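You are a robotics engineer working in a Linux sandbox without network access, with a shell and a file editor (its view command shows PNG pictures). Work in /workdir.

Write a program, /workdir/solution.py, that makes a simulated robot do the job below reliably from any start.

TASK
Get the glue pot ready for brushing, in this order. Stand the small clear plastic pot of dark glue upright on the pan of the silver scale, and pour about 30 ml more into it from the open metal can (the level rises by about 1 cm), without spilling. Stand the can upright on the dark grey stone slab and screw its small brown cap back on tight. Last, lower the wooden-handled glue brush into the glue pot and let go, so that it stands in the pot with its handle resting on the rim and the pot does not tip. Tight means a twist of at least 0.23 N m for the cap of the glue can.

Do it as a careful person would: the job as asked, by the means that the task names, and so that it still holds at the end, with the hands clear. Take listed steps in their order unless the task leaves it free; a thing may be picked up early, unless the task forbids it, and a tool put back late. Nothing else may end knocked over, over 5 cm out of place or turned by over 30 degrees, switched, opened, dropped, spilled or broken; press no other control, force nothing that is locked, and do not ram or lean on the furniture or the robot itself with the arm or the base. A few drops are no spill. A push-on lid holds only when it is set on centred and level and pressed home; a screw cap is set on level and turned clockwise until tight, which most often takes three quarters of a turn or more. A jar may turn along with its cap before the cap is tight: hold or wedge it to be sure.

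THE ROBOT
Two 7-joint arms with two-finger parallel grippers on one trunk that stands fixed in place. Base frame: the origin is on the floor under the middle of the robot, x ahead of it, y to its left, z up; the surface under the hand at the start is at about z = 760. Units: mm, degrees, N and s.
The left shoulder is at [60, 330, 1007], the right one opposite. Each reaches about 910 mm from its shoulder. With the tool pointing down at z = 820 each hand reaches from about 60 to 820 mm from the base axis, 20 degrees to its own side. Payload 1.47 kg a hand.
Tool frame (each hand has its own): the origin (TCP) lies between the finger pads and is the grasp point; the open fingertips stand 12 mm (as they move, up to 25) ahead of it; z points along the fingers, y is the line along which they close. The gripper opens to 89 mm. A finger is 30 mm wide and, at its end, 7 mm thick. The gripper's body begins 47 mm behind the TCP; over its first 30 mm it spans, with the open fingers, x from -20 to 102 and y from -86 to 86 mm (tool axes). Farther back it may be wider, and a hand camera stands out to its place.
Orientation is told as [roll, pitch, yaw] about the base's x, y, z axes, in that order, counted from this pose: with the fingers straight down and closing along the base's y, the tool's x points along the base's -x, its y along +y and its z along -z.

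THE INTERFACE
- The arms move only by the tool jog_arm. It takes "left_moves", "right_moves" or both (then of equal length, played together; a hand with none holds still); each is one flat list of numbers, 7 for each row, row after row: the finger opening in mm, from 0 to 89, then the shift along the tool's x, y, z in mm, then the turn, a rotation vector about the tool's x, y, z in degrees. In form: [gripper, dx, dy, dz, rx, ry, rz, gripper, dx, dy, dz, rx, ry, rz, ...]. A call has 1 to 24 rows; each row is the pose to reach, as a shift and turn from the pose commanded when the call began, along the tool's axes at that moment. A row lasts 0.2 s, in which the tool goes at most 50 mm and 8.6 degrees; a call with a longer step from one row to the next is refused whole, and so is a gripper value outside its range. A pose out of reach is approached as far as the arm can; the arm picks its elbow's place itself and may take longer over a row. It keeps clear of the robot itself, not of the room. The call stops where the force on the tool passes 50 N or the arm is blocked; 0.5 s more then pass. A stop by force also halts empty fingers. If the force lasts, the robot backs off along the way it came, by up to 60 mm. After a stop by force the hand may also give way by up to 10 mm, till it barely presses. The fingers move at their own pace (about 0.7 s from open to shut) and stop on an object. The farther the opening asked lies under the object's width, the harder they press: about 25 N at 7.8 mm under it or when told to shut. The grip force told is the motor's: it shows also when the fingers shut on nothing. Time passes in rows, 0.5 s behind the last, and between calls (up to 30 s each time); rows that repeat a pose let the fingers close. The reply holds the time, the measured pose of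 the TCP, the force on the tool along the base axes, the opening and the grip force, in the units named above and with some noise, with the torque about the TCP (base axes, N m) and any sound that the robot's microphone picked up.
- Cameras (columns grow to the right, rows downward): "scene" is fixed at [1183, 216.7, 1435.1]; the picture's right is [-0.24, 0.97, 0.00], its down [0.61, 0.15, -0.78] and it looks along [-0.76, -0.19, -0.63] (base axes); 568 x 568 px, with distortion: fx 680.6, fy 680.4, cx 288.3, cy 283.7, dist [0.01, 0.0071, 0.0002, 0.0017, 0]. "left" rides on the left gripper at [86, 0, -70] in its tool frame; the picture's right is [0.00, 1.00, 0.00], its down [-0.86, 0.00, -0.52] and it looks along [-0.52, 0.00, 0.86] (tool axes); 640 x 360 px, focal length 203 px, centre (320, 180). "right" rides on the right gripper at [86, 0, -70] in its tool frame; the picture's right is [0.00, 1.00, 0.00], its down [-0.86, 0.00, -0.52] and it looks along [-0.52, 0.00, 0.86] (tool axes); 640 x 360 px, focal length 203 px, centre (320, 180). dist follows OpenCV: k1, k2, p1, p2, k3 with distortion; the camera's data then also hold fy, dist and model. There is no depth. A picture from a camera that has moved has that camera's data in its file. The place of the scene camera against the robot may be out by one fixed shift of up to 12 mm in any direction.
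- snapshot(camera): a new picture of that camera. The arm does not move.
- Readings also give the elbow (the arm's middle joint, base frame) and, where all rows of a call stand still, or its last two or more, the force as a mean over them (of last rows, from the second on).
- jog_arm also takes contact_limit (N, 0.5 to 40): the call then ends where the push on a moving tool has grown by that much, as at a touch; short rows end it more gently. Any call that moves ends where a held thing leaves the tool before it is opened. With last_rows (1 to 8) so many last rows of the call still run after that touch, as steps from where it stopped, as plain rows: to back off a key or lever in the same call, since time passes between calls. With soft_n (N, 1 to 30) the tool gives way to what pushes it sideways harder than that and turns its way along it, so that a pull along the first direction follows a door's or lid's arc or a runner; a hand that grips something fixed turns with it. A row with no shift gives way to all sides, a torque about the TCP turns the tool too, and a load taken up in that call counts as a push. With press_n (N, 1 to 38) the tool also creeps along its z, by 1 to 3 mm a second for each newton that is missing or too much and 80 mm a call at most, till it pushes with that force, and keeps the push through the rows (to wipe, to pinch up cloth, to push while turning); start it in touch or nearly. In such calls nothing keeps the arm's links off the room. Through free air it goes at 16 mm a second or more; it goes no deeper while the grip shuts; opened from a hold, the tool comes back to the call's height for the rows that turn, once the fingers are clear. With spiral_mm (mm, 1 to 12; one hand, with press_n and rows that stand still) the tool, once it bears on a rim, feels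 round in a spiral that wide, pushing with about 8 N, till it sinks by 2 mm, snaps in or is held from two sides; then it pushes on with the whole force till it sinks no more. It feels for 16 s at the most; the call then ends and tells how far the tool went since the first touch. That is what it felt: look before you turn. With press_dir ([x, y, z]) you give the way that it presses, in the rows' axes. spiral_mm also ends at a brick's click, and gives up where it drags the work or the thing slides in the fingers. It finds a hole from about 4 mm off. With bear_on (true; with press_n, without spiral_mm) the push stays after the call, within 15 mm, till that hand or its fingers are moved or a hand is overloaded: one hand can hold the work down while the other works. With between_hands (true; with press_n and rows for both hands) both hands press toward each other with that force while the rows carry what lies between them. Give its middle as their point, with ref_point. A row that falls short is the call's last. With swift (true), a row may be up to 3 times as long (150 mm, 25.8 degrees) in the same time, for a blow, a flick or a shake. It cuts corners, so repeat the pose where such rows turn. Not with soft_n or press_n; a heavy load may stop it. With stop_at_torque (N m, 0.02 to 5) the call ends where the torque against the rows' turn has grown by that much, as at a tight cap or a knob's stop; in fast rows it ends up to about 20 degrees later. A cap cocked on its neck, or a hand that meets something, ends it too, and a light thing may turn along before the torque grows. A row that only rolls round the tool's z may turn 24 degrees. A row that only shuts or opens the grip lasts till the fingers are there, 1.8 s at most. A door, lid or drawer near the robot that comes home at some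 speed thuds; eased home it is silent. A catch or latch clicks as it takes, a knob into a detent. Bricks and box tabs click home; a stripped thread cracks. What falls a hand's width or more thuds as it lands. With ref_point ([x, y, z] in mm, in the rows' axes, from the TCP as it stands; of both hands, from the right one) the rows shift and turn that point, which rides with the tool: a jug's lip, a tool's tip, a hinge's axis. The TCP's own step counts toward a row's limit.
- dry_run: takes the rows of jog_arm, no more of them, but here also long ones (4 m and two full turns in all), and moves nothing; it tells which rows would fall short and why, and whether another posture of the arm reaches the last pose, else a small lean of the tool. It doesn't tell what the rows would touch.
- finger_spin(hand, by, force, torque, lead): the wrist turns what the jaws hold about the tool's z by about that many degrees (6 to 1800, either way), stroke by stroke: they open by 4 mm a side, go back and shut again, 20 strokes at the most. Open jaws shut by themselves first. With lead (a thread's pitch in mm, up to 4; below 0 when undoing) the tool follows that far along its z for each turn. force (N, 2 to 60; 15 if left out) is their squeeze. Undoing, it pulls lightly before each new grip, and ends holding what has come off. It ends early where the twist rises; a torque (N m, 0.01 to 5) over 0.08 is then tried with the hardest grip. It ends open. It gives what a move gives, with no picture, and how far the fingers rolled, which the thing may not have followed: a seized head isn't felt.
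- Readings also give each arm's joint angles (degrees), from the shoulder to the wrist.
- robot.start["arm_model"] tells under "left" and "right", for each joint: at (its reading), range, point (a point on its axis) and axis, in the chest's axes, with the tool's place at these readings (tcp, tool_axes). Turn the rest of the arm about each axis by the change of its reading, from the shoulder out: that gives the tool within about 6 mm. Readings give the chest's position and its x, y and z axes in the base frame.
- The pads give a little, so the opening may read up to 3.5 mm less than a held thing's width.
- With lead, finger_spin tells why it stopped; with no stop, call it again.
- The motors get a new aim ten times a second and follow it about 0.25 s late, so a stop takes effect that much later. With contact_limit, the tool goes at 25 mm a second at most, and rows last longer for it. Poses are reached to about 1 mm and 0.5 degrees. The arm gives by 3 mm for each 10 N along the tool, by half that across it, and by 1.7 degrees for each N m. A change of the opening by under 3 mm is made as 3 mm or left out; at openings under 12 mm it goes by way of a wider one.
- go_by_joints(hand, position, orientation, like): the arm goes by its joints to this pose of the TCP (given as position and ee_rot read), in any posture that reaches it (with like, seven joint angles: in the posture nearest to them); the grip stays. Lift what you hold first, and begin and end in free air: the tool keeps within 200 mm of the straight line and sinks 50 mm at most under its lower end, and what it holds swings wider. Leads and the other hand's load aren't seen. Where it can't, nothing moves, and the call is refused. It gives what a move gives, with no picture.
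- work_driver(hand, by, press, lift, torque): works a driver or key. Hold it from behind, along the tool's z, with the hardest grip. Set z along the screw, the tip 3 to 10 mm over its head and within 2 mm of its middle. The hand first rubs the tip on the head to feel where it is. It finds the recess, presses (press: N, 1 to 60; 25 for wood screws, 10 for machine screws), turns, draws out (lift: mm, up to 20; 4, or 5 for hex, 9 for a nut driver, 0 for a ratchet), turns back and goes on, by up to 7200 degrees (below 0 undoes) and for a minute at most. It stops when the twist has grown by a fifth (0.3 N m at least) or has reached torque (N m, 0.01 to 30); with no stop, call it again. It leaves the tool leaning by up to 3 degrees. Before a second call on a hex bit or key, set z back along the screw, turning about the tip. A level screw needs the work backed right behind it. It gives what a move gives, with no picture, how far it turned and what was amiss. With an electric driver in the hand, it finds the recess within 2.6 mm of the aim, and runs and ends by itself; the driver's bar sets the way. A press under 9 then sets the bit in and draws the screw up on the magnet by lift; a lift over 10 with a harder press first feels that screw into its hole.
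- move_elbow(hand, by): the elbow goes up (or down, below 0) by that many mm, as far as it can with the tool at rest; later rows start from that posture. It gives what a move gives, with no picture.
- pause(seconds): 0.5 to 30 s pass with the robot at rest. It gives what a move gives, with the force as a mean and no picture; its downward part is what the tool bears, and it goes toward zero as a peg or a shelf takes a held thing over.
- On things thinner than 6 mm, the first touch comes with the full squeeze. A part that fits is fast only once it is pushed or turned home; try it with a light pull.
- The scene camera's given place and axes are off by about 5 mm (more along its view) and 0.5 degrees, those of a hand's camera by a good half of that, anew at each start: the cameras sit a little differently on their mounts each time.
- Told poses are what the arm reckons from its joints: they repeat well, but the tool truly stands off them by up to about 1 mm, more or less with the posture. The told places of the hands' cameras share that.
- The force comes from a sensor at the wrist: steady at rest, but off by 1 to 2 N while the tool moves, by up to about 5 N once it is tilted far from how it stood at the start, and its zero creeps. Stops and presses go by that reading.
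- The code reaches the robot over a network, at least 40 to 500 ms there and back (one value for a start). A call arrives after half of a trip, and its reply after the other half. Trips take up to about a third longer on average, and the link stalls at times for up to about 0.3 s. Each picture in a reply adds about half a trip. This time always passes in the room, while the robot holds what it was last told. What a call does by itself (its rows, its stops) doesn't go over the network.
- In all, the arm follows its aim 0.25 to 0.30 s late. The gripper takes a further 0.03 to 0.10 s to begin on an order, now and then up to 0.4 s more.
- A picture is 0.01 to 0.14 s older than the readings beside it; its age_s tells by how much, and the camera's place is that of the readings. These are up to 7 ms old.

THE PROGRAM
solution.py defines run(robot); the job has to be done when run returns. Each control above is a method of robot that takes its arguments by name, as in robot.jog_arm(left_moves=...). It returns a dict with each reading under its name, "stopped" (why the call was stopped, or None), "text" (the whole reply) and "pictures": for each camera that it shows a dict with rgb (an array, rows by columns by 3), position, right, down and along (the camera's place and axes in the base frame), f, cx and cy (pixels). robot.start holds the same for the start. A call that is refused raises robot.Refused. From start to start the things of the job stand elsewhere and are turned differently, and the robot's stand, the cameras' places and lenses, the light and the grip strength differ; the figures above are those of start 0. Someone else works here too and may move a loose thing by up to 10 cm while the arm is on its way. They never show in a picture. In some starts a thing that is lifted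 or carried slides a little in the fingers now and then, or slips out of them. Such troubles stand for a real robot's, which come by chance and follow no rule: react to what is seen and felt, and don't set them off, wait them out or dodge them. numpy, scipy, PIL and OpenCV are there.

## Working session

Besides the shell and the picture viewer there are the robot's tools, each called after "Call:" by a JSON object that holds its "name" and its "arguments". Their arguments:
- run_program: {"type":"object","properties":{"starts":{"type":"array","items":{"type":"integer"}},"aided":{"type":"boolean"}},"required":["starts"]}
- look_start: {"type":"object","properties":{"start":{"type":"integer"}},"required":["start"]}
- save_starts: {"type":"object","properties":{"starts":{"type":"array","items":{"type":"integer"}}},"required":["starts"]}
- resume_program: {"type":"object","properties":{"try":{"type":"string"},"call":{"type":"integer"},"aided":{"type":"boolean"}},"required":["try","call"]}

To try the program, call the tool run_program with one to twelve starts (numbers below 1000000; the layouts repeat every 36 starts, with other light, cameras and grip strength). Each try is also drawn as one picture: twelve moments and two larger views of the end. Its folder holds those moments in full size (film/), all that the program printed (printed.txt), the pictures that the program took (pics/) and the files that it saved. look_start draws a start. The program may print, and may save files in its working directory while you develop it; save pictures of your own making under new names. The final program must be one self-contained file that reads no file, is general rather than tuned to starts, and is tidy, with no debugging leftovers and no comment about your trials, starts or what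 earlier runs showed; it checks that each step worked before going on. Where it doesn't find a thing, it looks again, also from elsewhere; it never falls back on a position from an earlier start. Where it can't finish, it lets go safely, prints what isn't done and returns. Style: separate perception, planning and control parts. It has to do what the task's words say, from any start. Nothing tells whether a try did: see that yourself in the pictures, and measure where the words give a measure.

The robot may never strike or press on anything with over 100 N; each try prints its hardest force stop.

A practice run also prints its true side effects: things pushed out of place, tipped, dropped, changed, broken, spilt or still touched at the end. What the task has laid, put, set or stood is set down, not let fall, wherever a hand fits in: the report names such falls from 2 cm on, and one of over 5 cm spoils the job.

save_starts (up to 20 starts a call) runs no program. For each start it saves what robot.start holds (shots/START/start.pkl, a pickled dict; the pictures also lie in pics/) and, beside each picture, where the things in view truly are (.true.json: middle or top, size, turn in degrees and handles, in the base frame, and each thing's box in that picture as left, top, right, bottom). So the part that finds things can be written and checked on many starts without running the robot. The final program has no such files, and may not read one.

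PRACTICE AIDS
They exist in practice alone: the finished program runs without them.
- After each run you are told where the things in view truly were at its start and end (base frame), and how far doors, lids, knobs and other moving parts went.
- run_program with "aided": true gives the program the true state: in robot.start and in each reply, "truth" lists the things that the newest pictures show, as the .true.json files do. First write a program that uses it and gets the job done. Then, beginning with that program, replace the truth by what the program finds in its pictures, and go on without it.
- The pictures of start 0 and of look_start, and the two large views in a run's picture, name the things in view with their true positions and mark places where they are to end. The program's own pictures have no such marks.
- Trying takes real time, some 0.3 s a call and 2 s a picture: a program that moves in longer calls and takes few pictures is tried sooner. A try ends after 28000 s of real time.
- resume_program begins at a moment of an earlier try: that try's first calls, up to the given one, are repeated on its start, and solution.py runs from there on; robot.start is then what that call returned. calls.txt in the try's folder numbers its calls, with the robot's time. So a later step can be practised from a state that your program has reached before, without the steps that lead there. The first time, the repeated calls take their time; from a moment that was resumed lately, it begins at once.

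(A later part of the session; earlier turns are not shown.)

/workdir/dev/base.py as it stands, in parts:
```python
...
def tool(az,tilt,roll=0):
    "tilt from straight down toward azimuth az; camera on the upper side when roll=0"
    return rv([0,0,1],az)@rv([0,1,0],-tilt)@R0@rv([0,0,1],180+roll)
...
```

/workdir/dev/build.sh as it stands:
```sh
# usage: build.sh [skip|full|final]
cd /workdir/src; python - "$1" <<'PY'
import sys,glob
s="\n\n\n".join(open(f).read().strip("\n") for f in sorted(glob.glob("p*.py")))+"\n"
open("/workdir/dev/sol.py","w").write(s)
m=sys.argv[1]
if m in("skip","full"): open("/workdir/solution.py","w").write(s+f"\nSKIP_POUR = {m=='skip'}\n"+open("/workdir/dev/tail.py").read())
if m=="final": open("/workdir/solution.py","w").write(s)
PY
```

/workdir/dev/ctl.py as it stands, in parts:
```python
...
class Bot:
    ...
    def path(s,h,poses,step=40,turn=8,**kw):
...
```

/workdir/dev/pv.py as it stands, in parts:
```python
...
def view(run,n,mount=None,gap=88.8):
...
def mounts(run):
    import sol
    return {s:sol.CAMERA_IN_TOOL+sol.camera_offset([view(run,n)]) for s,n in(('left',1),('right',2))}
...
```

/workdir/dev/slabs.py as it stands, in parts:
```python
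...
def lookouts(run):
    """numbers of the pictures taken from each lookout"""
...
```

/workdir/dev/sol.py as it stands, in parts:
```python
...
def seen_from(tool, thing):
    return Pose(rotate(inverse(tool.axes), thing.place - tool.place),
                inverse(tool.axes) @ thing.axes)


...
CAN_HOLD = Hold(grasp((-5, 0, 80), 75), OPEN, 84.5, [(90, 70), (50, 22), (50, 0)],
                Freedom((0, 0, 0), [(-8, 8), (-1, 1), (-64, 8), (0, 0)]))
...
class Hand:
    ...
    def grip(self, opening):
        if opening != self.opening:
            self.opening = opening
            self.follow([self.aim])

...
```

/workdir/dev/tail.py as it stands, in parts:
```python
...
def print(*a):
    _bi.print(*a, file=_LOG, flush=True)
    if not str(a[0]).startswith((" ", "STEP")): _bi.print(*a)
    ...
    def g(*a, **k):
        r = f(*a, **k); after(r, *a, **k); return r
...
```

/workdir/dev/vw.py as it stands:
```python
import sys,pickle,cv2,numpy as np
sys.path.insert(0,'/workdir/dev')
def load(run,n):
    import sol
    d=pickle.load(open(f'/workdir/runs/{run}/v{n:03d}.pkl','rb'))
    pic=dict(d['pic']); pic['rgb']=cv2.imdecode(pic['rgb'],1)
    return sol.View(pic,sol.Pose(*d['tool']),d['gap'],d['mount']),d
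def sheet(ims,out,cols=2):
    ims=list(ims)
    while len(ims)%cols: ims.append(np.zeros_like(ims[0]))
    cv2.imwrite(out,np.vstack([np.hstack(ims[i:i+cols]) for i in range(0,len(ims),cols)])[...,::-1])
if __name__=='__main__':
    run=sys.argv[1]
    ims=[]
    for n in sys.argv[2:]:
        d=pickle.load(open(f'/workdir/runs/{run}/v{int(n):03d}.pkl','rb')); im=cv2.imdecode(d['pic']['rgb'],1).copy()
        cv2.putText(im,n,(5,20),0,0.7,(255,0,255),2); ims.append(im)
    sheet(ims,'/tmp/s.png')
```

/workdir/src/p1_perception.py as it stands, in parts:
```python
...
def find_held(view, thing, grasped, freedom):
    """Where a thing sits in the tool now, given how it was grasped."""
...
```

```bash
cd /workdir; sed -n 1010,1340p solution.py
```

```text
# ======================================================================================

DOSE, DOSE_TOLERANCE = 30.5, 2.5  # ml
TIGHT = 0.28  # N m
NUDGE = 2.5  # so small a turn of the cap doesn't overshoot and spring back
MOST_PIVOT = 25.0  # of a thing between the fingers
MOST_ROUNDS = 30
STEPS = ("stand the pot on the scale", "top up the pot", "stand the can on the slab",
         "screw the cap on tight", "stand the brush in the pot")

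EMPTY = Pose(np.zeros(3), np.eye(3))
Load = namedtuple("Load", "thing hold")
Leg = namedtuple("Leg", "hand undo")
"""Something that a hand has done, and the call that takes it back."""


class Hand:
    """One arm with its gripper and camera. It notes its legs on a trail that both hands share."""

    def __init__(self, robot, side, readings, trail):
        self.robot, self.side, self.readings, self.trail = robot, side, readings, trail
        chest = Pose(np.array(readings["chest position"]), np.transpose(readings["chest axes"]))
        self.arm = Arm(readings["arm_model"][side], chest)
        self.aim, self.opening, self.mount = self.pose, OPEN, CAMERA_IN_TOOL
        self.load, self.in_tool = None, EMPTY

    def read(self, name):
        return np.array(self.readings[f"{self.side}_{name}"], float)

    @property
    def pose(self):
        turned = Rotation.from_euler("xyz", self.read("ee_rot"), degrees=True).as_matrix()
        return Pose(self.read("position"), turned @ FINGERS_DOWN)

    @property
    def load_pose(self):
        return composed(self.pose, self.in_tool)

    @property
    def is_low(self):
        return self.pose.place[2] < FREE_HEIGHT - 12

    def is_at(self, pose):
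        return (np.linalg.norm(self.pose.place - pose.place) < 4
                and np.linalg.norm(turn_between(self.pose.axes, pose.axes)) < 3)

    def spans(self, hold):
        return abs(self.read("finger_gap") - hold.width) < 3.5

    def order(self, control, **arguments):
        """Makes a call and notes its readings; tells why it was stopped, if it was."""
        try:
            reply = getattr(self.robot, control)(**arguments)
        except self.robot.Refused as refusal:
            raise Setback(f"the robot refused a move: {refusal}") from refusal
        self.readings.update(reply)
        return reply["stopped"]

    def note(self, undo, *arguments):
        self.trail.append(Leg(self, partial(undo, *arguments)))

    def look(self):
        picture = self.robot.snapshot(camera=self.side)["pictures"][self.side]
        return View(picture, self.pose, self.read("finger_gap"), self.mount)

    def calibrate_camera(self):
        self.mount = self.mount + camera_offset([self.look()])

    def borne(self):
        """The downward force on the hand at rest."""
        self.order("pause", seconds=1.0)
        return -self.read("mean force")[2]

    # ---- moving ----

    def rise(self):
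        """Gets up to free air, from where alone the arm may go by its joints."""
        if self.is_low:
            self.follow([self.arm.raised(self.aim)], step=30)
        if self.is_low:
            raise Setback(f"the {self.side} hand can't get up")

    def go_by_joints(self, route):
        """Goes to the first pose of a route, in the posture planned for it."""
        pose = route.way["enter"]
        with warnings.catch_warnings():
            warnings.simplefilter("ignore")  # at gimbal lock any of the angles' solutions will do
            angles = Rotation.from_matrix(pose.axes @ FINGERS_DOWN).as_euler("xyz", degrees=True)
        stopped = self.order("go_by_joints", hand=self.side, position=pose.place.tolist(),
                             orientation=angles.tolist(), like=route.postures["enter"].tolist())
        self.aim = self.pose
        if stopped:
            raise Setback(f"the {self.side} arm was stopped: {stopped}")

    def enter(self, route, opening):
        self.note(self.grip, OPEN)
        self.go_by_joints(route)
        self.grip(opening)

    def follow(self, poses, step=40.0, spin=7.0, **options):
        """Jogs through poses, of which a repeated one is a row's wait; tells what cut that short."""
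        rows = []
        for begin, end in zip([self.aim, *poses], poses):
            shift, twist = end.place - begin.place, turn_between(begin.axes, end.axes)
            count = int(max(np.linalg.norm(shift) / step, np.linalg.norm(twist) / spin) - 1e-6) + 1
            rows += [Pose(begin.place + share * shift, begin.axes @ turn(twist, share))
                     for share in np.arange(1, count + 1) / count]
        while rows:
            batch, rows = rows[:24], rows[24:]
            moves = [[self.opening, *seen_from(self.aim, row).place, *turn_between(self.aim.axes, row.axes)]
                     for row in batch]
            stopped = self.order("jog_arm", **{f"{self.side}_moves": np.ravel(moves).tolist()}, **options)
            if stopped or not self.is_at(batch[-1]):
                self.aim = self.pose
                return stopped or "it fell short"
            self.aim = batch[-1]
        return None

    def play(self, poses, **pace):
        """Like follow, where nothing should be met and the load should stay."""
        trouble = self.follow(poses, **pace)
        self.feel_load()
        if trouble:
            raise Setback(f"the {self.side} hand didn't get there: {trouble}")

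    def note_pose(self):
        self.note(self.go_back, composed(self.aim, self.in_tool))

    def go_back(self, pose):
        self.play([carrying(pose, self.in_tool)], step=20 if self.load else 30, spin=4)

    def move(self, *poses, **pace):
        for pose in poses:
            self.note_pose()
            self.play([pose], **pace)

    def carry(self, *poses, **pace):
        """Brings the load to these poses."""
        self.move(*(carrying(pose, self.in_tool) for pose in poses), **pace)

    def convey(self, pose, force):
        """Brings the load to a pose slowly, so that it is felt if it slides and meets something."""
        self.note(self.creep, composed(self.aim, self.in_tool), force, partial(self.check_load, 90))
        self.creep(pose, force, partial(self.check_load, 15))

    def creep(self, pose, force, on_touch):
        for _ in range(4):
            touched = self.follow([carrying(pose, self.in_tool)], step=5, spin=4, contact_limit=force)
            self.feel_load()
            if not touched:
                return
            on_touch()
        raise Setback(f"something is in the way of the {self.load.thing.name}")

    def settle(self, pose):
        """Goes to a pose in free air, and then makes up for what the reading shows is left."""
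        self.follow([pose])
        self.aim = self.pose
        if np.linalg.norm(self.aim.place - pose.place) > 1.5:
            self.play([pose])

    def feel_to(self, pose, force):
        """Creeps toward a pose until something is touched; tells how much of the way is left."""
        self.note_pose()
        for _ in range(3):
            before = self.pose.place
            if not self.follow([pose], step=5, contact_limit=force):
                break
            if np.linalg.norm(self.pose.place - before) < 2:
                break
        return np.linalg.norm(self.pose.place - pose.place)

    def lower_onto(self, pose, force, depth=10.0):
        """Lowers the load until it bears; tells how high over the pose that is."""
        tool = carrying(pose, self.in_tool)
        if not self.follow([shifted(tool, -depth * UP)], step=4, contact_limit=force):
            raise Setback(f"nothing bears the {self.load.thing.name}")
        return self.pose.place[2] - tool.place[2]

    # ---- holding ----

    def grip(self, opening):
        if opening != self.opening:
            self.opening = opening
            self.follow([self.aim])

    def shut_on(self, thing, hold, pose):
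        if self.feel_to(pose, 5) > 3:
            raise Setback(f"the fingers met something on their way round the {thing.name}")
        self.note(self.grip, hold.opening)
        self.grip(0.0)
        if not self.spans(hold):
            raise Setback(f"the fingers have missed the {thing.name}")

    def grasp(self, thing, hold, pose, lift):
        self.shut_on(thing, hold, pose)
        self.load, self.in_tool = Load(thing, hold), hold.in_tool
        self.note(self.put_back)
        self.play([shifted(self.aim, lift * UP)], step=10)

    def feel_load(self):
        if self.load and not self.spans(self.load.hold):
            name = self.load.thing.name
            self.unload()
            raise Setback(f"the {name} has left the fingers")

    def check_load(self, most_slide):
        """Looks where the load sits in the fingers and makes up for it; a far move is a setback."""
        thing, hold = self.load
        sighting = find_held(self.look(), thing, hold.in_tool, hold.freedom)
        if sighting.score < thing.least:
            raise Setback(f"the {thing.name} doesn't show in the fingers")
        made_up = carrying(composed(self.aim, self.in_tool), sighting.pose)
        self.in_tool = sighting.pose
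        if made_up.place[2] > self.aim.place[2] + 8:
            self.play([made_up], step=10, spin=4)
        slide = seen_from(sighting.pose, EMPTY).place - seen_from(hold.in_tool, EMPTY).place
        pivot = turn_between(hold.in_tool.axes, sighting.pose.axes)
        if np.linalg.norm(slide) > most_slide or np.linalg.norm(pivot) > MOST_PIVOT:
            raise Setback(f"the {thing.name} has moved in the fingers")

    def unload(self, opening=None):
        """The load is to stay where it is: the hand's way back now is to let go and draw out."""
        self.trail[:] = [leg for leg in self.trail if leg.hand is not self]
        self.note(self.leave, opening or self.load.hold.opening)
        self.load, self.in_tool = None, EMPTY

    def put_back(self):
        drop = self.load_pose.place[2] - TABLE + 10
        self.follow([shifted(self.aim, -drop * UP)], step=4, contact_limit=4)
        self.unload()

    def leave(self, opening):
        self.grip(opening)
        if self.is_low:
            self.follow([withdrawn(self.aim)], step=30)
        self.rise()
        self.grip(OPEN)


class Job:
    """The steps of the job. Each begins with free hands; the look round after it shows if it held."""

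    def __init__(self, robot):
        self.bench, self.trail = Bench(), []
        readings = dict(robot.start)
        self.hands = self.left, self.right = [Hand(robot, side, readings, self.trail) for side in LOOKOUTS]
        self.vantages = iter(())
        self.grams_shown, self.poured = None, 0.0
        self.cap_set_on = self.cap_tight = False
        self.brush_lean = None  # the azimuth toward which it was left leaning
        self.to_do = list(STEPS)

    # ---- keeping the arms apart ----

    def reach(self, hand, *later_postures):
        """What a hand has to plan with; the other arm is to go through the later postures."""
        other = self.right if hand is self.left else self.left
        postures = np.array([other.read("joint angles"), *later_postures])
        centres, radii = other.arm.balls(postures, other.read("finger_gap"))
        return Reach(hand.arm, hand.read("joint angles"), (np.vstack(centres), np.tile(radii, len(postures))))

    def park(self, hand, pose):
        for tries_left in (2, 1, 0):
            try:
                if not hand.is_at(pose):
                    hand.rise()
                    hand.go_by_joints(plan_rest(self.reach(hand), self.bench, pose))
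                return
            except Setback:
                if not tries_left:
                    raise

    def back_out(self, legs_to_keep=0):
        """Takes back the legs of both hands, the last one first; a hand that is free goes to rest."""
        while len(self.trail) > legs_to_keep:
            hand, undo = self.trail.pop()
            undo()
            if not any(leg.hand is hand for leg in self.trail):
                self.park(hand, LOOKOUTS[hand.side][0])

    def clear_hands(self):
        """Backs out all the way, whatever goes wrong on it; what is still held is put back."""
        while self.trail:
            try:
                self.back_out()
            except Setback as setback:
                print(f"While clearing the hands: {setback}.")

    # ---- keeping track of the bench ----

    def looks_round(self):
        """Yields more and more views, as the hands go from lookout to lookout."""
        views = [hand.look() for hand in self.hands if not hand.is_at(LOOKOUTS[hand.side][0])]
        for lookouts in zip(*LOOKOUTS.values()):
            for hand, lookout in zip(self.hands, lookouts):
                self.park(hand, lookout)
            views = views + [hand.look() for hand in self.hands]
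            yield views

    def sight(self, thing, search, least_lookouts=1):
        """The thing's pose, by as many views as it takes to be sure of it, or None."""
        self.vantages, vantages = itertools.tee(self.vantages)
        for views in itertools.islice(vantages, least_lookouts - 1, None):
            sighting = search(views)
            if sighting.score > 0.5:  # more than one view alone can give
                break
        for hand in self.hands:
            self.park(hand, LOOKOUTS[hand.side][0])
        return sighting.pose if sighting.score >= thing.least else None

    def find(self, thing, least_lookouts=1):
        pose = self.sight(thing, lambda views: self.bench.search(views, thing), least_lookouts)
        if pose is None:
            raise Setback(f"the {thing.name} is nowhere to be seen")
        self.bench[thing] = pose

    def refind(self, thing, hand, known, tolerance):
        """A thing's pose by a close look, provided that it is still about where it was."""
        view = hand.look()
        sighting = find_near([view], thing, known.place, 48)
        if sighting.score < thing.least or spacing(sighting.pose.place, known.place) > tolerance:
            raise Setback(f"the {thing.name} is not where it was")
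        return corrected(view, thing, known, sighting)

    def confirm(self, thing):
        """Raises a setback if a thing shows elsewhere than before."""
        known, views = self.bench[thing], [hand.look() for hand in self.hands]
        sighting = find_near(views, thing, known.place, 120)
        clearer = sighting.score >= max(thing.least, judged(views, thing, known).score + 0.2)
        if clearer and spacing(sighting.pose.place, known.place) > 18:
```

```bash
cd /workdir; sed -n 1340,1649p solution.py
```

```text
        if clearer and spacing(sighting.pose.place, known.place) > 18:
            raise Setback(f"the {thing.name} has been moved")

    def next_step(self):
        """Looks the bench over; gives the first step that is still to do, or None."""
        bench, self.vantages = self.bench, self.looks_round()
        for thing in (SCALE, SLAB, POT):
            self.find(thing)
        if self.cap_set_on:
            capped = self.sight(CAPPED_CAN, lambda views: find_near(views, CAPPED_CAN, bench[CAN].place, 110))
            self.cap_set_on = capped is not None
            if capped and spacing(capped.place, bench[CAN].place) > 25:  # else the close look still holds
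                bench[CAN] = capped
        if not self.cap_set_on:
            self.find(CAN)
        brush_stands = self.brush_lean is not None and self.sight(
            HANDLE, lambda views: find_leaning(views, bench[POT], self.brush_lean)) is not None
        is_shut = self.cap_set_on and self.cap_tight
        done = [bench.pot_on_pan, self.poured >= DOSE - DOSE_TOLERANCE,
                bench.can_on_slab(overhang=28 if is_shut else 15), is_shut, brush_stands]
        self.to_do = [name for name, is_done in zip(STEPS, done) if not is_done]
        steps = [self.stand_pot, self.top_up, self.stand_can, self.cap_can, self.stand_brush]
        return next((step for step, is_done in zip(steps, done) if not is_done), None)

    # ---- taking and leaving things ----

    def close_in(self, hand, thing, known, route, hold):
        """Follows a route, put right by ever closer looks, till just before its grasp; gives that."""
        hand.enter(route, hold.opening)
        way = {name: seen_from(known, pose) for name, pose in route.way.items()}
        for name, tolerance in (("far", 25), ("near", 20), ("poised", 10)):
            known = self.refind(thing, hand, known, tolerance)
            hand.move(composed(known, way[name]))
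        return composed(known, way["take"])

    def set_down(self, hand, thing, pose, force):
        """Stands the load on its place, and leaves it there only if it bears at the right height."""
        hand.carry(shifted(pose, 14 * UP), step=15)
        hand.note_pose()
        if hand.lower_onto(pose, force) > 7:
            hand.check_load(60)
            if hand.lower_onto(pose, force) > 7:
                raise Setback(f"the {thing.name} bears too high up")
        self.bench[thing] = upright(at_height(hand.load_pose.place, pose.place[2]), 0)
        hand.unload()

    # ---- the pot ----

    def stand_pot(self):
        hand, bench = self.left, self.bench
        route = plan_pot(self.reach(hand), bench)
        take = self.close_in(hand, POT, bench[POT], route, POT_HOLD)
        gate, over, put = (composed(route.way[name], POT_HOLD.in_tool) for name in ("gate", "over", "put"))
        hand.grasp(HELD_POT, POT_HOLD, take, gate.place[2] - bench[POT].place[2])
        hand.convey(gate, 2)
        self.confirm(SCALE)
        hand.check_load(15)
        hand.convey(over, 2)
        self.set_down(hand, POT, put, 3)

    # ---- the can ----

    def take_can(self):
        """Lifts the can; gives its weight, its route and the plan for pouring."""
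        hand, bench = self.right, self.bench
        self.find(SLAB, least_lookouts=2)  # the can may have to stand near its edge
        route, pour = plan_can(self.reach(hand), bench, can_spot(bench, self.left.arm, hand.arm))
        standing, held = (CAPPED_CAN, CAPPED_CAN) if self.cap_set_on else (CAN, HELD_CAN)
        take = self.close_in(hand, standing, bench[CAN], route, CAN_HOLD)
        unloaded = hand.borne()
        hand.grasp(held, CAN_HOLD, take, (route.way["lift"].place - route.way["take"].place)[2])
        hand.check_load(15)
        return hand.borne() - unloaded, route, pour

    def read_scale(self):
        """The grams on the display, once two pictures in a row agree on them."""
        grams = None
        for _ in range(6):
            before, grams = grams, read_grams(display_ink(self.left.look(), self.bench[SCALE]))
            if grams is None:
                self.left.play([shifted(self.left.aim, [0, 4, 4])])
            elif grams == before:
                return grams
        raise Setback("the scale can't be read")

    def weigh_pot(self):
        """Books and tells the millilitres that the pot has gained since it was last weighed."""
        before, self.grams_shown = self.grams_shown, self.read_scale()
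        gained = 0 if before is None else max(self.grams_shown - before, 0) / GLUE_DENSITY
        self.poured += gained
        return gained

    def top_up(self):
        hand, bench = self.right, self.bench
        weight, route, pour = self.take_can()
        dosing, tipped = Dosing(weight), partial(pouring, bench[POT].place, pour.azimuth)
        self.confirm(POT)
        hand.convey(composed(route.way["beside"], CAN_HOLD.in_tool), 3)
        legs_to_pot = len(self.trail)
        reading = plan_reading(self.reach(self.left, *pour.postures), bench)
        self.left.enter(reading, NARROW)
        self.left.move(reading.way["look"])
        self.weigh_pot()
        hand.check_load(20)
        hand.carry(*(tipped(tilt) for tilt in (0, 30, 45, 60)), step=15, spin=3)
        hand.check_load(30)
        self.refind(POT, self.left, bench[POT], 12)
        self.dose(tipped, dosing)
        self.back_out(legs_to_pot)
        self.put_can_on_slab()

    def dose(self, tipped, dosing):
        """Pours in short dips of the can, each ending tipped back, and weighs the pot after each."""
        hand = self.right
        hand.note_pose()
        self.weigh_pot()
        while self.poured < DOSE - DOSE_TOLERANCE:
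            tilt, rows = dosing.next_pour(DOSE - self.poured)
            if tilt > 112:
                raise Setback("the can gives no more")
            dry, wet = (carrying(tipped(angle), hand.in_tool) for angle in (tilt - 8, tilt))
            hand.play([dry] + [wet] * (rows + 1) + [dry] * 2, step=15, spin=2.7)
            dosing.note(tilt, rows, self.weigh_pot())
            hand.check_load(35)

    def stand_can(self):
        self.take_can()
        self.put_can_on_slab()

    def put_can_on_slab(self):
        hand, bench = self.right, self.bench
        height = hand.load_pose.place[2]
        hand.check_load(35)
        self.confirm(SLAB)
        spot = can_spot(bench, self.left.arm, hand.arm)
        route = plan_setting(self.reach(hand), bench, spot, height, hand.in_tool)
        over, put = (composed(route.way[name], hand.in_tool) for name in ("over", "put"))
        hand.convey(over, 3)
        hand.check_load(60)
        self.set_down(hand, CAN, put, 4)

    # ---- the cap ----

    def cap_can(self):
        hand, bench = self.left, self.bench
        hold, self.cap_tight = cap_hold(hand.arm, bench[CAN].place), False
        is_fresh = not self.cap_set_on
        if self.cap_set_on:
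            self.brace_can(CAPPED_CAN)
            route = plan_retightening(self.reach(hand), bench, hold)
            hand.grasp(CAP, hold, self.close_in(hand, CAPPED_CAN, bench[CAN], route, hold), 0)
            self.centre_cap()
        else:
            self.find(CAP)
            self.find(BRUSH)
            lie, is_upright = self.inspect_cap()
            if not is_upright:
                self.tip_cap(lie)
                return
            route = plan_cap(self.reach(hand), bench, hold)
            hand.grasp(CAP, hold, self.close_in(hand, CAP, bench[CAP], route, hold), 20)
            hand.move(route.way["lift"], route.way["wait"], step=20)
            self.brace_can(CAN)
            way = plan_capping(self.reach(hand), bench, hold).way
            hand.move(way["rise"], way["hover"], step=25)
            self.seat_cap(composed(way["begin"], hold.in_tool).axes)
        self.tighten(is_fresh)

    def inspect_cap(self):
        """Looks straight down on the cap; tells which outline it shows, and if it is upright."""
        hand, bench = self.left, self.bench
        route = plan_inspection(self.reach(hand), bench)
        hand.enter(route, OPEN)
        hand.move(route.way["far"])
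        view = hand.look()
        self.back_out(1)
        sightings = {lie: find_near([view], lie, bench[CAP].place, 40) for lie in TIPPING_HOLDS}
        lie = max(sightings, key=lambda lie: sightings[lie].score)
        if sightings[lie].score < lie.least:
            raise Setback("the cap is not where it was")
        bench[CAP] = sightings[lie].pose
        return lie, lie is CAP and not shows_hollow(view, bench[CAP].place)

    def tip_cap(self, lie):
        """Gives a fallen cap a quarter turn, with the hand that has more room for it."""
        self.back_out()
        routes, hold = {}, TIPPING_HOLDS[lie]
        for hand in self.hands:
            with contextlib.suppress(Setback):
                routes[hand] = plan_tipping(self.reach(hand), self.bench, lie)
        if not routes:
            raise Setback("neither hand can get at the cap")
        hand, route = max(routes.items(), key=lambda item: item[1].room)
        hand.grasp(CAP, hold, self.close_in(hand, lie, self.bench[CAP], route, hold), 10)
        hand.move(route.way["lift"], route.way["over"], shifted(route.way["put"], 12 * UP), step=20, spin=6)
        if hand.feel_to(route.way["put"], 3) > 7:
            raise Setback("the cap bears too high up")
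        hand.unload()

    def brace_can(self, looks):
        hand, bench = self.right, self.bench
        route = plan_brace(self.reach(hand), bench)
        take = self.close_in(hand, looks, bench[CAN], route, CAN_BRACE)
        hand.shut_on(CAN, CAN_BRACE, take)
        bench[CAN] = shifted(bench[CAN], take.place - route.way["take"].place)

    def centre_cap(self):
        """Looks where the cap sits between the fingers, at the height at which it was taken."""
        hand = self.left
        hand.in_tool = seen_from(hand.pose, self.refind(CAP, hand, hand.load_pose, 9))

    def seat_cap(self, axes):
        """Lowers the cap onto the neck and feels round until it has sunk over it."""
        hand, bench = self.left, self.bench
        self.centre_cap()
        bench[CAN] = self.refind(CAN, hand, bench[CAN], 15)
        seat = Pose(bench[CAN].place + CAP_SEAT * UP, axes)
        self.cap_set_on = True  # unless the next look round shows otherwise
        hand.carry(shifted(seat, 22 * UP), step=15)
        hand.note_pose()
        if hand.lower_onto(seat, 4, depth=6) > 6:
            hand.follow([hand.aim] * 3, press_n=8, spiral_mm=4, press_dir=(-UP @ hand.aim.axes).tolist())
            hand.aim = hand.pose
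        if not hand.spans(CAP_HOLD) or hand.load_pose.place[2] > seat.place[2] + 6:
            raise Setback("the cap hasn't gone over the neck")

    def twist(self):
        """The clockwise torque that passes from hand to hand about the can's axis."""
        return (self.left.read("ft_torque")[2] - self.right.read("ft_torque")[2]) / 2

    def nudge_tight(self, poses, slack):
        """Turns on in small steps; tells if two in a row have met the twist of a tight cap."""
        twist = 0.0
        for pose in poses:
            self.left.follow([pose])
            before, twist = twist, self.twist() - slack
            if min(before, twist) >= TIGHT:
                return True
        return False

    def tighten(self, is_fresh):
        """Turns the cap clockwise in strokes until it seats, and then in nudges until it is tight."""
        hand = self.left
        cap, in_tool, turned = hand.load_pose, hand.in_tool, 0.0

        def stroke(angles):
            return [carrying(Pose(cap.place - THREAD_PITCH * min(turned + angle, 300) / 360 * UP,
                                  turn(UP, -angle) @ cap.axes), in_tool) for angle in angles]

        def reached():
            return -azimuth_of(cap.axes.T @ composed(hand.pose, in_tool).axes[:, 0])

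        slack = self.twist()
        hand.note_pose()
        for _ in range(20):
            resists = hand.follow(stroke(np.linspace(5, STROKE, 10)), stop_at_torque=TIGHT)
            if hand.load:
                if resists and is_fresh:
                    raise Setback("the cap sits cocked on the neck")
                hand.unload()
            if resists and self.nudge_tight(stroke(np.arange(reached() + NUDGE, STROKE, NUDGE)), slack):
                self.cap_tight = True
                return
            turned += reached()
            hand.grip(CAP_HOLD.width + 12)
            hand.settle(*stroke([0]))
            slack = self.twist()
            hand.grip(0.0)
            if not hand.spans(CAP_HOLD):
                raise Setback("the fingers have lost the cap")
        raise Setback("the cap turns without getting tight")

    # ---- the brush ----

    def stand_brush(self):
        hand, bench = self.right, self.bench
        self.find(BRUSH)
        self.park(self.left, ASIDE)
        route = plan_brush(self.reach(hand), bench)
        take = self.close_in(hand, NEAR_BRUSH, bench[BRUSH], route, BRUSH_HOLD)
        hand.grasp(HELD_BRUSH, BRUSH_HOLD, take, 25)
        hand.move(*(route.way[name] for name in ("lift", "pass", "nearby")), step=20, spin=5)
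        hand.check_load(25)
        self.confirm(POT)
        way = plan_dip(self.reach(hand), bench, hand.in_tool).way
        above, rim, put = (composed(way[name], hand.in_tool) for name in ("above", "rim", "put"))
        hand.carry(above, step=25, spin=5)
        hand.check_load(25)
        hand.carry(rim, step=15)
        if hand.feel_to(carrying(put, hand.in_tool), 3) > 18:
            raise Setback("the brush has met the pot too high up")
        self.brush_lean = azimuth_of(put.axes[:, 0])
        hand.unload(BRUSH_RELEASE)


def run(robot):
    job = Job(robot)
    for hand in job.hands:
        hand.calibrate_camera()
    for _ in range(MOST_ROUNDS):
        try:
            step = job.next_step()
            if step is None:
                print(f"Done: the pot has had {job.poured:.0f} ml of glue.")
                return
            step()
        except Setback as setback:
            print(f"Setback: {setback}.")
        job.clear_hands()
    print("Not done:", "; ".join(job.to_do))
```

```bash
cd /workdir; cat dev/pv.py; cat dev/slabs.py | head -40; ls runs | tail -30; ls runs/034*start122 2>/dev/null | head; sed -n 1,90p runs/034*start122/calls.txt | cut -c1-160
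```

```text
import sys,json,cv2,numpy as np,glob
sys.path.insert(0,'/workdir/dev')
from vw import sheet
def loadpic(run,n):
    import sol
    f=glob.glob(f'/workdir/runs/{run}/pics/{n:03d}_*.png')[0]
    j=json.load(open(f[:-4]+'.json'))
    return cv2.imread(f)[...,::-1].copy(), j
if __name__=='__main__':
    run=sys.argv[1]; ims=[]
    for n in sys.argv[2:]:
        im,j=loadpic(run,int(n)); cv2.putText(im,n,(5,20),0,0.7,(255,0,255),2); ims.append(im)
    sheet(ims,'/tmp/s.png')

def view(run,n,mount=None,gap=88.8):
    import sol
    from scipy.spatial.transform import Rotation
    im,j=loadpic(run,n)
    r,d,a=(np.array(j[k]) for k in('right','down','along'))
    s,c=np.sin(np.radians(31.2)),np.cos(np.radians(31.2))
    x=-c*d-s*a; z=-s*d+c*a
    axes=Rotation.from_matrix(np.stack([x,r,z],1)).as_matrix()
    place=np.array(j['position'])-axes@sol.CAMERA_IN_TOOL
    pic=dict(j); pic['rgb']=im
    return sol.View(pic,sol.Pose(place,axes),gap,sol.CAMERA_IN_TOOL if mount is None else mount)
def mounts(run):
    import sol
    return {s:sol.CAMERA_IN_TOOL+sol.camera_offset([view(run,n)]) for s,n in(('left',1),('right',2))}
def side(run,n):
    return glob.glob(f'/workdir/runs/{run}/pics/{n:03d}_*.png')[0].split('_')[-1][:-4]
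import sys,glob,json,pickle; sys.path.insert(0,'/workdir/dev')
from pv import *; import sol
np.set_printoptions(precision=0,suppress=True,linewidth=200)
def slab_truth(s):
    for f in sorted(glob.glob(f'/workdir/shots/{s%36}/pics/*.true.json')):
        t=json.load(open(f)); t=t if isinstance(t,list) else t['things']
        for x in t:
            if x['name']=='granite slab' and 'top' in x: return np.array(x['top'][:2],float),x['yaw']
def lookouts(run):
    """numbers of the pictures taken from each lookout"""
    out={}
    for f in sorted(glob.glob(f'/workdir/runs/{run}/pics/*.json')):
        n,s=f.split('/')[-1][:-5].split('_')
        if s=='scene' or int(n)<3: continue
        p=np.array(json.load(open(f))['position'])
        for k,l in enumerate(sol.LOOKOUTS[s]):
            if np.linalg.norm(sol.point_of(l,sol.CAMERA_IN_TOOL)-p)<8: out.setdefault((s,k),[]).append(int(n))
    return out
if __name__=='__main__':
    D={}
    for d in sorted(sum((glob.glob(f'/workdir/runs/{p}_*') for p in ('030','032','033')),[])):
        run=d.split('/')[-1]; s=int(run.split('start')[1]); m=mounts(run); L=lookouts(run)
        pair=[[n for n in L[(h,0)] if n>30][0] for h in('left','right')]
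        second=[([n for n in L.get((h,1),[]) if n<60] or [None])[-1] for h in('left','right')]
        D[run]=dict(m=m,pair=pair,second=second,truth=slab_truth(s))
        vs=[view(run,n,m[side(run,n)]) for n in pair]; t=D[run]['truth'][0]
        e=sol.Bench().search(vs,sol.SLAB)
        one=[sol.find_near([v],sol.SLAB,sol.vector(*t,760),24) for v in vs]
        print(s,s%36,t,'err',e.pose.place[:2]-t,'%.2f'%e.score,'L',one[0].pose.place[:2]-t,'R',one[1].pose.place[:2]-t,second,flush=True)
    pickle.dump(D,open('/tmp/slabs.pkl','wb'))
032_start4508
032_start5677
032_start6842
032_start7919
032_start8024
032_start9157
033_start109
033_start114
033_start120
033_start121
033_start126
033_start127
033_start130
033_start132
033_start138
033_start140
033_start143
033_start168
034_start111
034_start113
034_start117
034_start118
034_start122
034_start125
034_start129
034_start156
034_start157
034_start163
034_start199
034_start204
calls.txt
film
film.png
pics
printed.txt
solution.py
1 0.1 s snapshot
2 0.4 s snapshot
3 0.7 s snapshot
4 0.9 s snapshot
5 2.9 s go_by_joints
6 5.4 s go_by_joints
7 5.5 s snapshot
8 5.6 s snapshot
9 9.8 s go_by_joints
10 16.9 s go_by_joints
11 16.9 s snapshot
12 17.1 s snapshot
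13 19.6 s go_by_joints
14 21.8 s go_by_joints
15 24.1 s go_by_joints
16 24.2 s snapshot
17 25.5 s jog_arm
18 25.6 s snapshot
19 26.8 s jog_arm
20 26.9 s snapshot
21 27.8 s jog_arm
22 30.4 s jog_arm
23 32.1 s jog_arm
24 34.1 s jog_arm
25 35.6 s jog_arm
26 35.6 s snapshot
27 36.7 s jog_arm
28 37.9 s jog_arm
29 39.9 s jog_arm
30 40.9 s jog_arm
31 42.1 s jog_arm
32 43.7 s jog_arm
33 46.3 s go_by_joints
34 46.4 s snapshot
35 46.5 s snapshot
36 50.1 s go_by_joints
37 52.4 s go_by_joints
38 52.4 s snapshot
39 52.5 s snapshot
40 55.1 s go_by_joints
41 57.5 s go_by_joints
42 60.0 s go_by_joints
43 60.1 s snapshot
44 61.5 s jog_arm
45 61.6 s snapshot
46 62.9 s jog_arm
47 62.9 s snapshot
48 64.6 s jog_arm
49 67.2 s jog_arm
50 68.8 s jog_arm
51 70.2 s jog_arm
52 73.0 s jog_arm
53 73.0 s snapshot
54 73.2 s snapshot
55 73.5 s snapshot
56 79.0 s jog_arm
57 81.2 s jog_arm
58 82.0 s jog_arm
59 84.0 s jog_arm
60 85.0 s jog_arm
61 86.3 s jog_arm
62 88.2 s jog_arm
63 90.5 s go_by_joints
64 90.6 s snapshot
65 90.7 s snapshot
66 93.1 s go_by_joints
67 95.5 s go_by_joints
68 95.5 s snapshot
69 95.6 s snapshot
70 97.9 s go_by_joints
71 100.4 s go_by_joints
72 108.0 s go_by_joints
73 108.1 s snapshot
74 109.7 s jog_arm
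75 109.8 s snapshot
76 110.8 s jog_arm
77 110.9 s snapshot
78 111.8 s jog_arm
79 113.3 s pause
80 116.0 s jog_arm
81 117.5 s jog_arm
82 119.1 s jog_arm
83 119.2 s snapshot
84 120.8 s pause
85 120.9 s snapshot
86 121.0 s snapshot
87 126.5 s jog_arm
88 130.5 s jog_arm
89 133.5 s go_by_joints
90 134.9 s jog_arm
```

```bash
cd /workdir; nproc; cat > dev/heldcan.py <<'E'
"""Collects the views of the held can, with the present estimate of the grip."""
import sys,glob,json,pickle; sys.path.insert(0,'/workdir/dev')
from pv import *; import sol
from slabs import lookouts
from multiprocessing import Pool
np.set_printoptions(precision=0,suppress=True,linewidth=220)
def one(run):
    m=mounts(run); lk=set(sum(lookouts(run).values(),[])); out=[]
    calls=[l.split() for l in open(f'/workdir/runs/{run}/calls.txt')]
    for f in sorted(glob.glob(f'/workdir/runs/{run}/pics/*_right.json')):
        n=int(f.split('/')[-1][:3])
        if n in lk or n<30: continue
        v=view(run,n,m['right'],84.5)
        s=sol.find_held(v,sol.HELD_CAN,sol.CAN_HOLD.in_tool,sol.CAN_HOLD.freedom)
        if s.score>.4: out.append((n,sol.seen_from(s.pose,sol.EMPTY).place,s.score,v.tool.place))
    return run,m,out
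if __name__=='__main__':
    runs=[d.split('/')[-1] for p in sys.argv[1:] for d in sorted(glob.glob(f'/workdir/runs/{p}_*'))]
    with Pool(4) as P: R=P.map(one,runs)
    pickle.dump(R,open('/tmp/heldcan.pkl','wb'))
    for run,m,out in R:
        print(run[9:],' '.join(f'{n}:{g[0]:.0f},{g[2]:.0f}({s:.1f})' for n,g,s,p in out))
E
sh dev/build.sh none; time OMP_NUM_THREADS=1 python dev/heldcan.py 034 033
```

```text
2
111 54:-21,91(0.4) 62:-5,81(0.9) 65:-5,81(0.8) 76:-5,81(0.8) 82:-5,81(0.8) 90:-5,81(0.8) 94:-5,81(0.8) 99:-5,81(0.8) 103:-5,81(0.8) 114:-4,81(0.8) 116:-4,81(0.8) 120:-6,85(0.8) 239:9,136(0.4) 241:8,137(0.4)
113 60:-8,82(0.8) 63:-8,82(0.8) 73:-8,82(0.8) 79:-8,82(0.7) 87:-8,83(0.7) 91:-9,83(0.7) 96:-9,83(0.7) 100:-9,83(0.7) 111:-8,82(0.8) 113:-8,82(0.8) 116:-13,85(0.8) 118:-13,85(0.8) 378:9,135(0.4) 380:9,135(0.4)
117 63:-8,81(0.9) 66:-8,81(0.8) 78:-9,84(0.8) 84:-9,84(0.8) 92:-9,84(0.8) 96:-15,86(0.8) 101:-15,86(0.8) 105:-14,86(0.8) 116:-15,86(0.8) 118:-15,86(0.8) 122:-15,86(0.8) 385:7,138(0.5) 387:9,134(0.4) 389:7,137(0.5)
118 61:-9,83(0.8) 64:-9,83(0.8) 76:-9,83(0.8) 83:-7,83(0.7) 91:-7,82(0.8) 95:-8,83(0.8) 100:-8,82(0.8) 104:-8,83(0.8) 109:-8,83(0.8) 119:-7,89(0.8) 122:-7,89(0.8) 126:-7,89(0.7) 424:8,136(0.4) 426:8,136(0.4)
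122 100:-6,81(0.8) 103:-6,81(0.8) 113:-12,84(0.8) 119:-18,89(0.6) 127:-18,89(0.7) 131:-18,88(0.8) 135:-17,90(0.6) 140:-21,91(0.7) 150:-17,88(0.6) 152:-17,88(0.6) 156:-18,88(0.6) 274:8,133(0.4) 277:8,133(0.4)
125 62:-8,82(0.8) 65:-8,82(0.8) 75:-8,82(0.8) 81:-9,83(0.7) 89:-9,83(0.8) 93:-9,83(0.8) 98:-9,83(0.8) 102:-9,83(0.8) 107:-9,83(0.8) 117:-8,86(0.8) 120:-8,86(0.8) 124:-9,86(0.8) 389:8,136(0.4) 391:8,136(0.4)
129 64:-7,81(0.8) 67:-7,81(0.8) 77:-7,81(0.8) 84:-9,87(0.7) 92:-9,87(0.8) 96:-10,87(0.8) 101:-10,87(0.8) 105:-11,87(0.8) 116:-10,87(0.8) 118:-10,87(0.8) 121:-14,91(0.8) 241:7,137(0.4) 243:7,137(0.4) 245:8,137(0.5)
156 86:-6,81(0.8) 89:-6,81(0.8) 101:-5,81(0.8) 107:-6,81(0.7) 114:-6,81(0.7) 119:-6,81(0.8) 123:-6,81(0.8) 128:-6,81(0.8) 138:-6,81(0.8) 140:-6,81(0.8) 144:-7,83(0.8) 186:-20,113(0.4) 256:8,135(0.5) 258:8,135(0.5)
157 63:-7,82(0.8) 66:-7,82(0.8) 76:-7,82(0.8) 83:-7,82(0.8) 91:-7,82(0.9) 95:-7,82(0.8) 100:-7,82(0.8) 104:-7,82(0.9) 109:-7,82(0.9) 119:-7,82(0.8) 121:-7,82(0.8) 125:-7,82(0.8) 167:-21,104(0.4) 245:8,135(0.5) 247:7,136(0.4) 249:7,136(0.5)
163 62:-7,81(0.8) 65:-7,81(0.8) 77:-8,81(0.8) 83:-8,81(0.7) 91:-8,81(0.8) 95:-7,81(0.8) 100:-7,81(0.8) 104:-7,81(0.8) 109:-8,81(0.8) 119:-8,81(0.8) 121:-8,81(0.8) 125:-8,81(0.8) 246:8,137(0.4) 248:9,135(0.4) 251:8,133(0.4)
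199 62:-5,81(0.8) 65:-5,81(0.8) 77:-6,81(0.8) 83:-6,81(0.7) 91:-6,81(0.8) 95:-4,81(0.8) 100:-4,81(0.8) 104:-4,81(0.8) 115:-6,81(0.8) 117:-5,81(0.8) 121:-5,81(0.8) 251:8,135(0.5) 253:8,135(0.5)
204 63:-8,82(0.8) 66:-7,82(0.8) 76:-7,82(0.8) 83:-7,82(0.8) 91:-7,82(0.8) 95:-8,82(0.8) 100:-8,82(0.8) 104:-8,82(0.8) 110:-8,82(0.9) 120:-7,82(0.8) 122:-7,82(0.8) 127:-7,82(0.8) 247:7,137(0.4) 249:6,138(0.4) 251:6,136(0.5)
109 64:-7,82(0.8) 67:-7,82(0.8) 78:-6,81(0.8) 85:-6,82(0.7) 93:-6,81(0.8) 97:-6,81(0.8) 102:-6,82(0.8) 106:-6,81(0.8) 117:-6,81(0.8) 119:-6,81(0.8) 123:-6,81(0.8) 230:9,135(0.4) 232:9,135(0.4) 234:8,135(0.5)
114 65:-5,82(0.8) 68:-5,82(0.8) 81:-4,81(0.8) 87:-5,82(0.6) 95:-5,82(0.7) 99:-5,82(0.7) 104:-5,82(0.7) 108:-5,82(0.7) 119:-4,81(0.8) 121:-4,81(0.8) 125:-5,82(0.8) 245:9,136(0.4) 247:9,136(0.4)
120 52:-7,81(0.8) 55:-7,81(0.8) 67:-7,81(0.8) 74:-7,81(0.7) 82:-6,81(0.8) 86:-7,81(0.8) 91:-6,81(0.8) 95:-6,81(0.8) 106:-6,81(0.8) 109:-6,81(0.8) 113:-7,81(0.8) 233:8,135(0.5) 235:8,135(0.5) 237:11,134(0.5)
121 63:-8,83(0.8) 66:-8,83(0.8) 76:-8,83(0.8) 82:-7,83(0.7) 90:-7,83(0.8) 94:-8,83(0.8) 99:-7,83(0.8) 103:-8,83(0.8) 114:-9,83(0.8) 116:-9,83(0.8) 120:-8,84(0.8) 266:8,136(0.4) 268:8,136(0.4) 270:8,134(0.4)
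126 55:-9,81(0.8) 58:-9,81(0.8) 69:-9,81(0.8) 75:-9,81(0.7) 83:-9,81(0.8) 87:-9,81(0.8) 93:-9,81(0.8) 97:-9,81(0.8) 102:-9,81(0.8) 113:-9,81(0.8) 115:-9,81(0.8) 118:-9,81(0.8) 299:8,140(0.4) 301:4,141(0.4) 304:8,140(0.4)
127 61:-7,81(0.8) 64:-7,81(0.8) 76:-7,81(0.8) 82:-6,81(0.7) 90:-20,85(0.6) 94:-18,84(0.6) 99:-20,84(0.6) 103:-19,84(0.6) 114:-10,84(0.6) 116:-10,84(0.5) 120:-6,83(0.5) 289:6,140(0.4) 291:6,140(0.4) 293:6,141(0.4)
130 56:-9,82(0.8) 59:-9,82(0.8) 71:-8,82(0.8) 77:-8,82(0.7) 85:-9,82(0.7) 90:-9,82(0.8) 95:-8,82(0.8) 99:-8,82(0.8) 110:-8,82(0.8) 112:-8,82(0.8) 116:-8,82(0.9) 222:8,137(0.4) 224:8,137(0.4) 226:8,136(0.4)
132 55:-7,110(0.7) 80:-2,130(0.7) 104:-9,81(0.8) 107:-9,81(0.8) 117:-9,81(0.8) 122:-9,81(0.7) 130:-12,83(0.7) 135:-12,83(0.7) 139:-12,83(0.8) 143:-12,83(0.7) 154:-16,84(0.6) 156:-16,84(0.6) 159:-13,83(0.5) 271:8,134(0.4) 273:10,138(0.4) 275:7,138(0.4)
138 54:-7,81(0.8) 57:-7,81(0.8) 67:-7,81(0.8) 74:-7,81(0.7) 82:-7,81(0.8) 86:-7,81(0.8) 91:-7,81(0.8) 96:-7,81(0.8) 100:-7,81(0.8) 111:-7,81(0.8) 114:-7,81(0.8) 118:-7,81(0.8) 232:7,137(0.4) 234:8,134(0.4) 236:7,137(0.4)
140 61:-7,81(0.8) 64:-7,81(0.8) 74:-6,85(0.8) 80:-6,85(0.8) 88:-6,85(0.8) 92:-6,85(0.8) 97:-6,85(0.8) 101:-6,85(0.8) 112:-6,85(0.8) 114:-6,85(0.8) 117:-6,85(0.8) 240:7,136(0.4) 243:5,138(0.4)
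143 54:-10,82(0.8) 57:-10,82(0.8) 69:-10,82(0.8) 75:-10,82(0.7) 83:-10,82(0.8) 87:-10,82(0.8) 92:-10,82(0.8) 96:-10,82(0.8) 101:-10,82(0.8) 112:-10,82(0.8) 114:-10,82(0.8) 118:-10,82(0.9) 238:7,138(0.4) 240:8,135(0.4) 242:8,137(0.4)
168 54:-8,81(0.8) 57:-8,81(0.8) 67:-8,81(0.8) 73:-8,81(0.7) 81:-9,81(0.8) 85:-8,81(0.8) 90:-8,81(0.8) 94:-8,81(0.8) 105:-8,81(0.8) 108:-8,81(0.8) 112:-8,81(0.8) 231:8,138(0.4) 233:8,138(0.4) 235:8,137(0.5)
real	0m27.911s
user	0m52.225s
sys	0m0.837s
```

```bash
cd /workdir; python dev/pv.py 034_start122 100 103 113 119 140 150 156 157 158; ls runs/034_start122/pics | sed -n 300,325p; cat runs/034_start122/printed.txt
```

```text
Setback: the glue pot has moved in the fingers.
Done: the pot has had 31 ml of glue.Traceback (most recent call last):
  File "/workdir/dev/pv.py", line 12, in <module>
    im,j=loadpic(run,int(n)); cv2.putText(im,n,(5,20),0,0.7,(255,0,255),2); ims.append(im)
         ~~~~~~~^^^^^^^^^^^^
  File "/workdir/dev/pv.py", line 6, in loadpic
    f=glob.glob(f'/workdir/runs/{run}/pics/{n:03d}_*.png')[0]
      ~~~~~~~~~~~~~~~~~~~~~~~~~~~~~~~~~~~~~~~~~~~~~~~~~~~~^^^
IndexError: list index out of range
```

View /tmp/s.png

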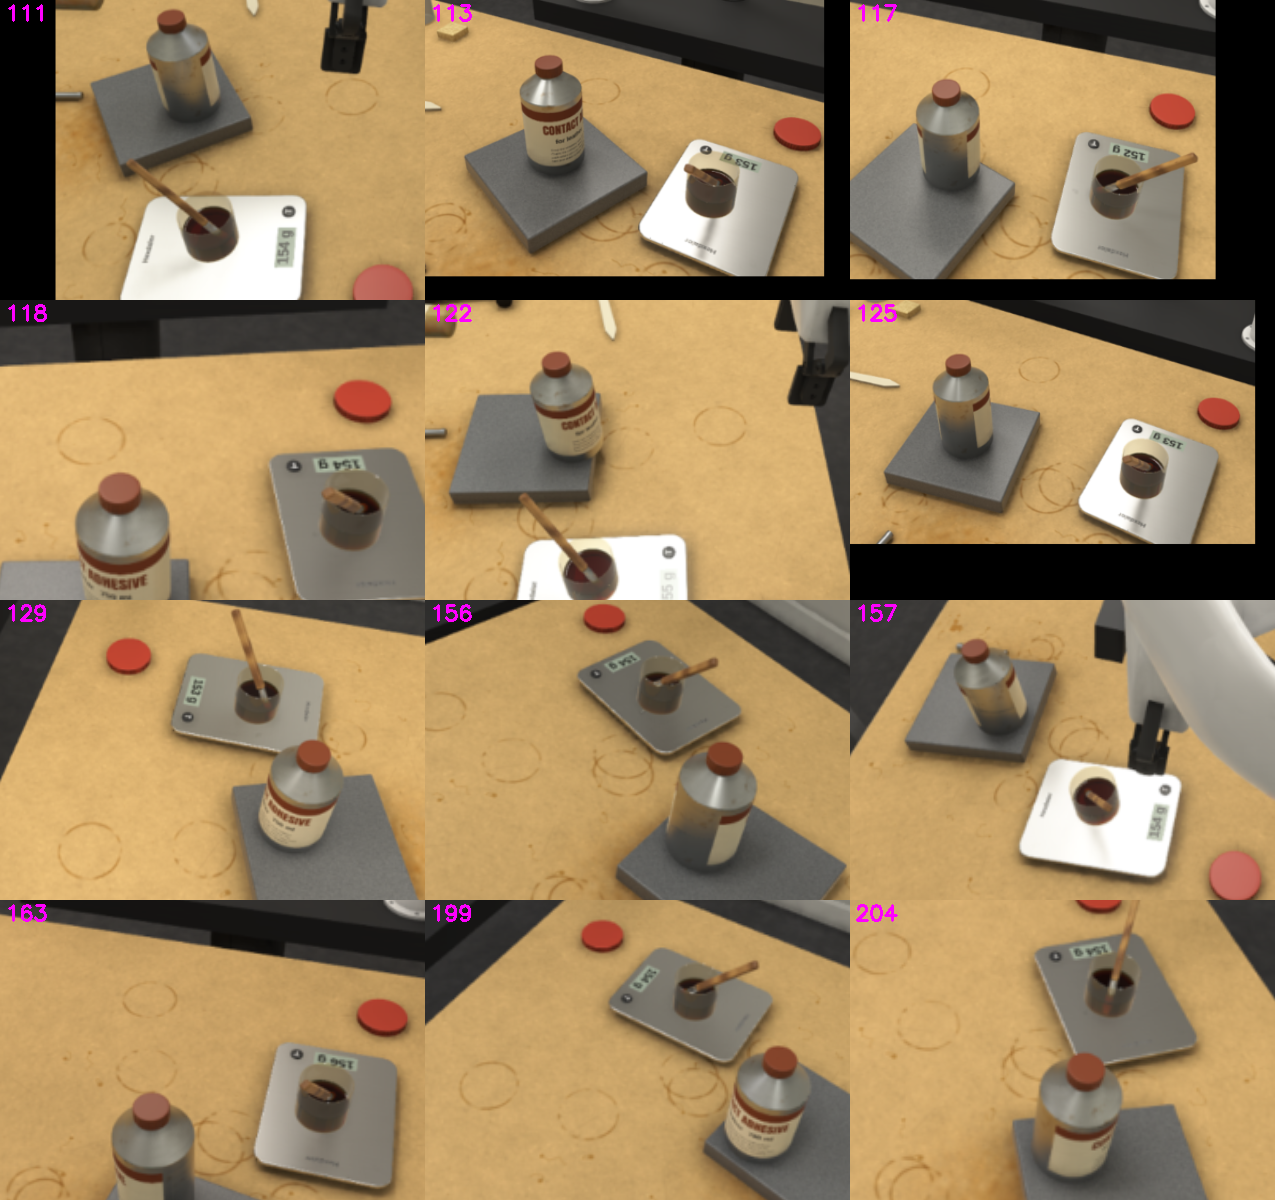

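```bash
cd /workdir; python dev/pv.py 034_start122 100 113 119 131 150 156
```

```text
(no output)
```

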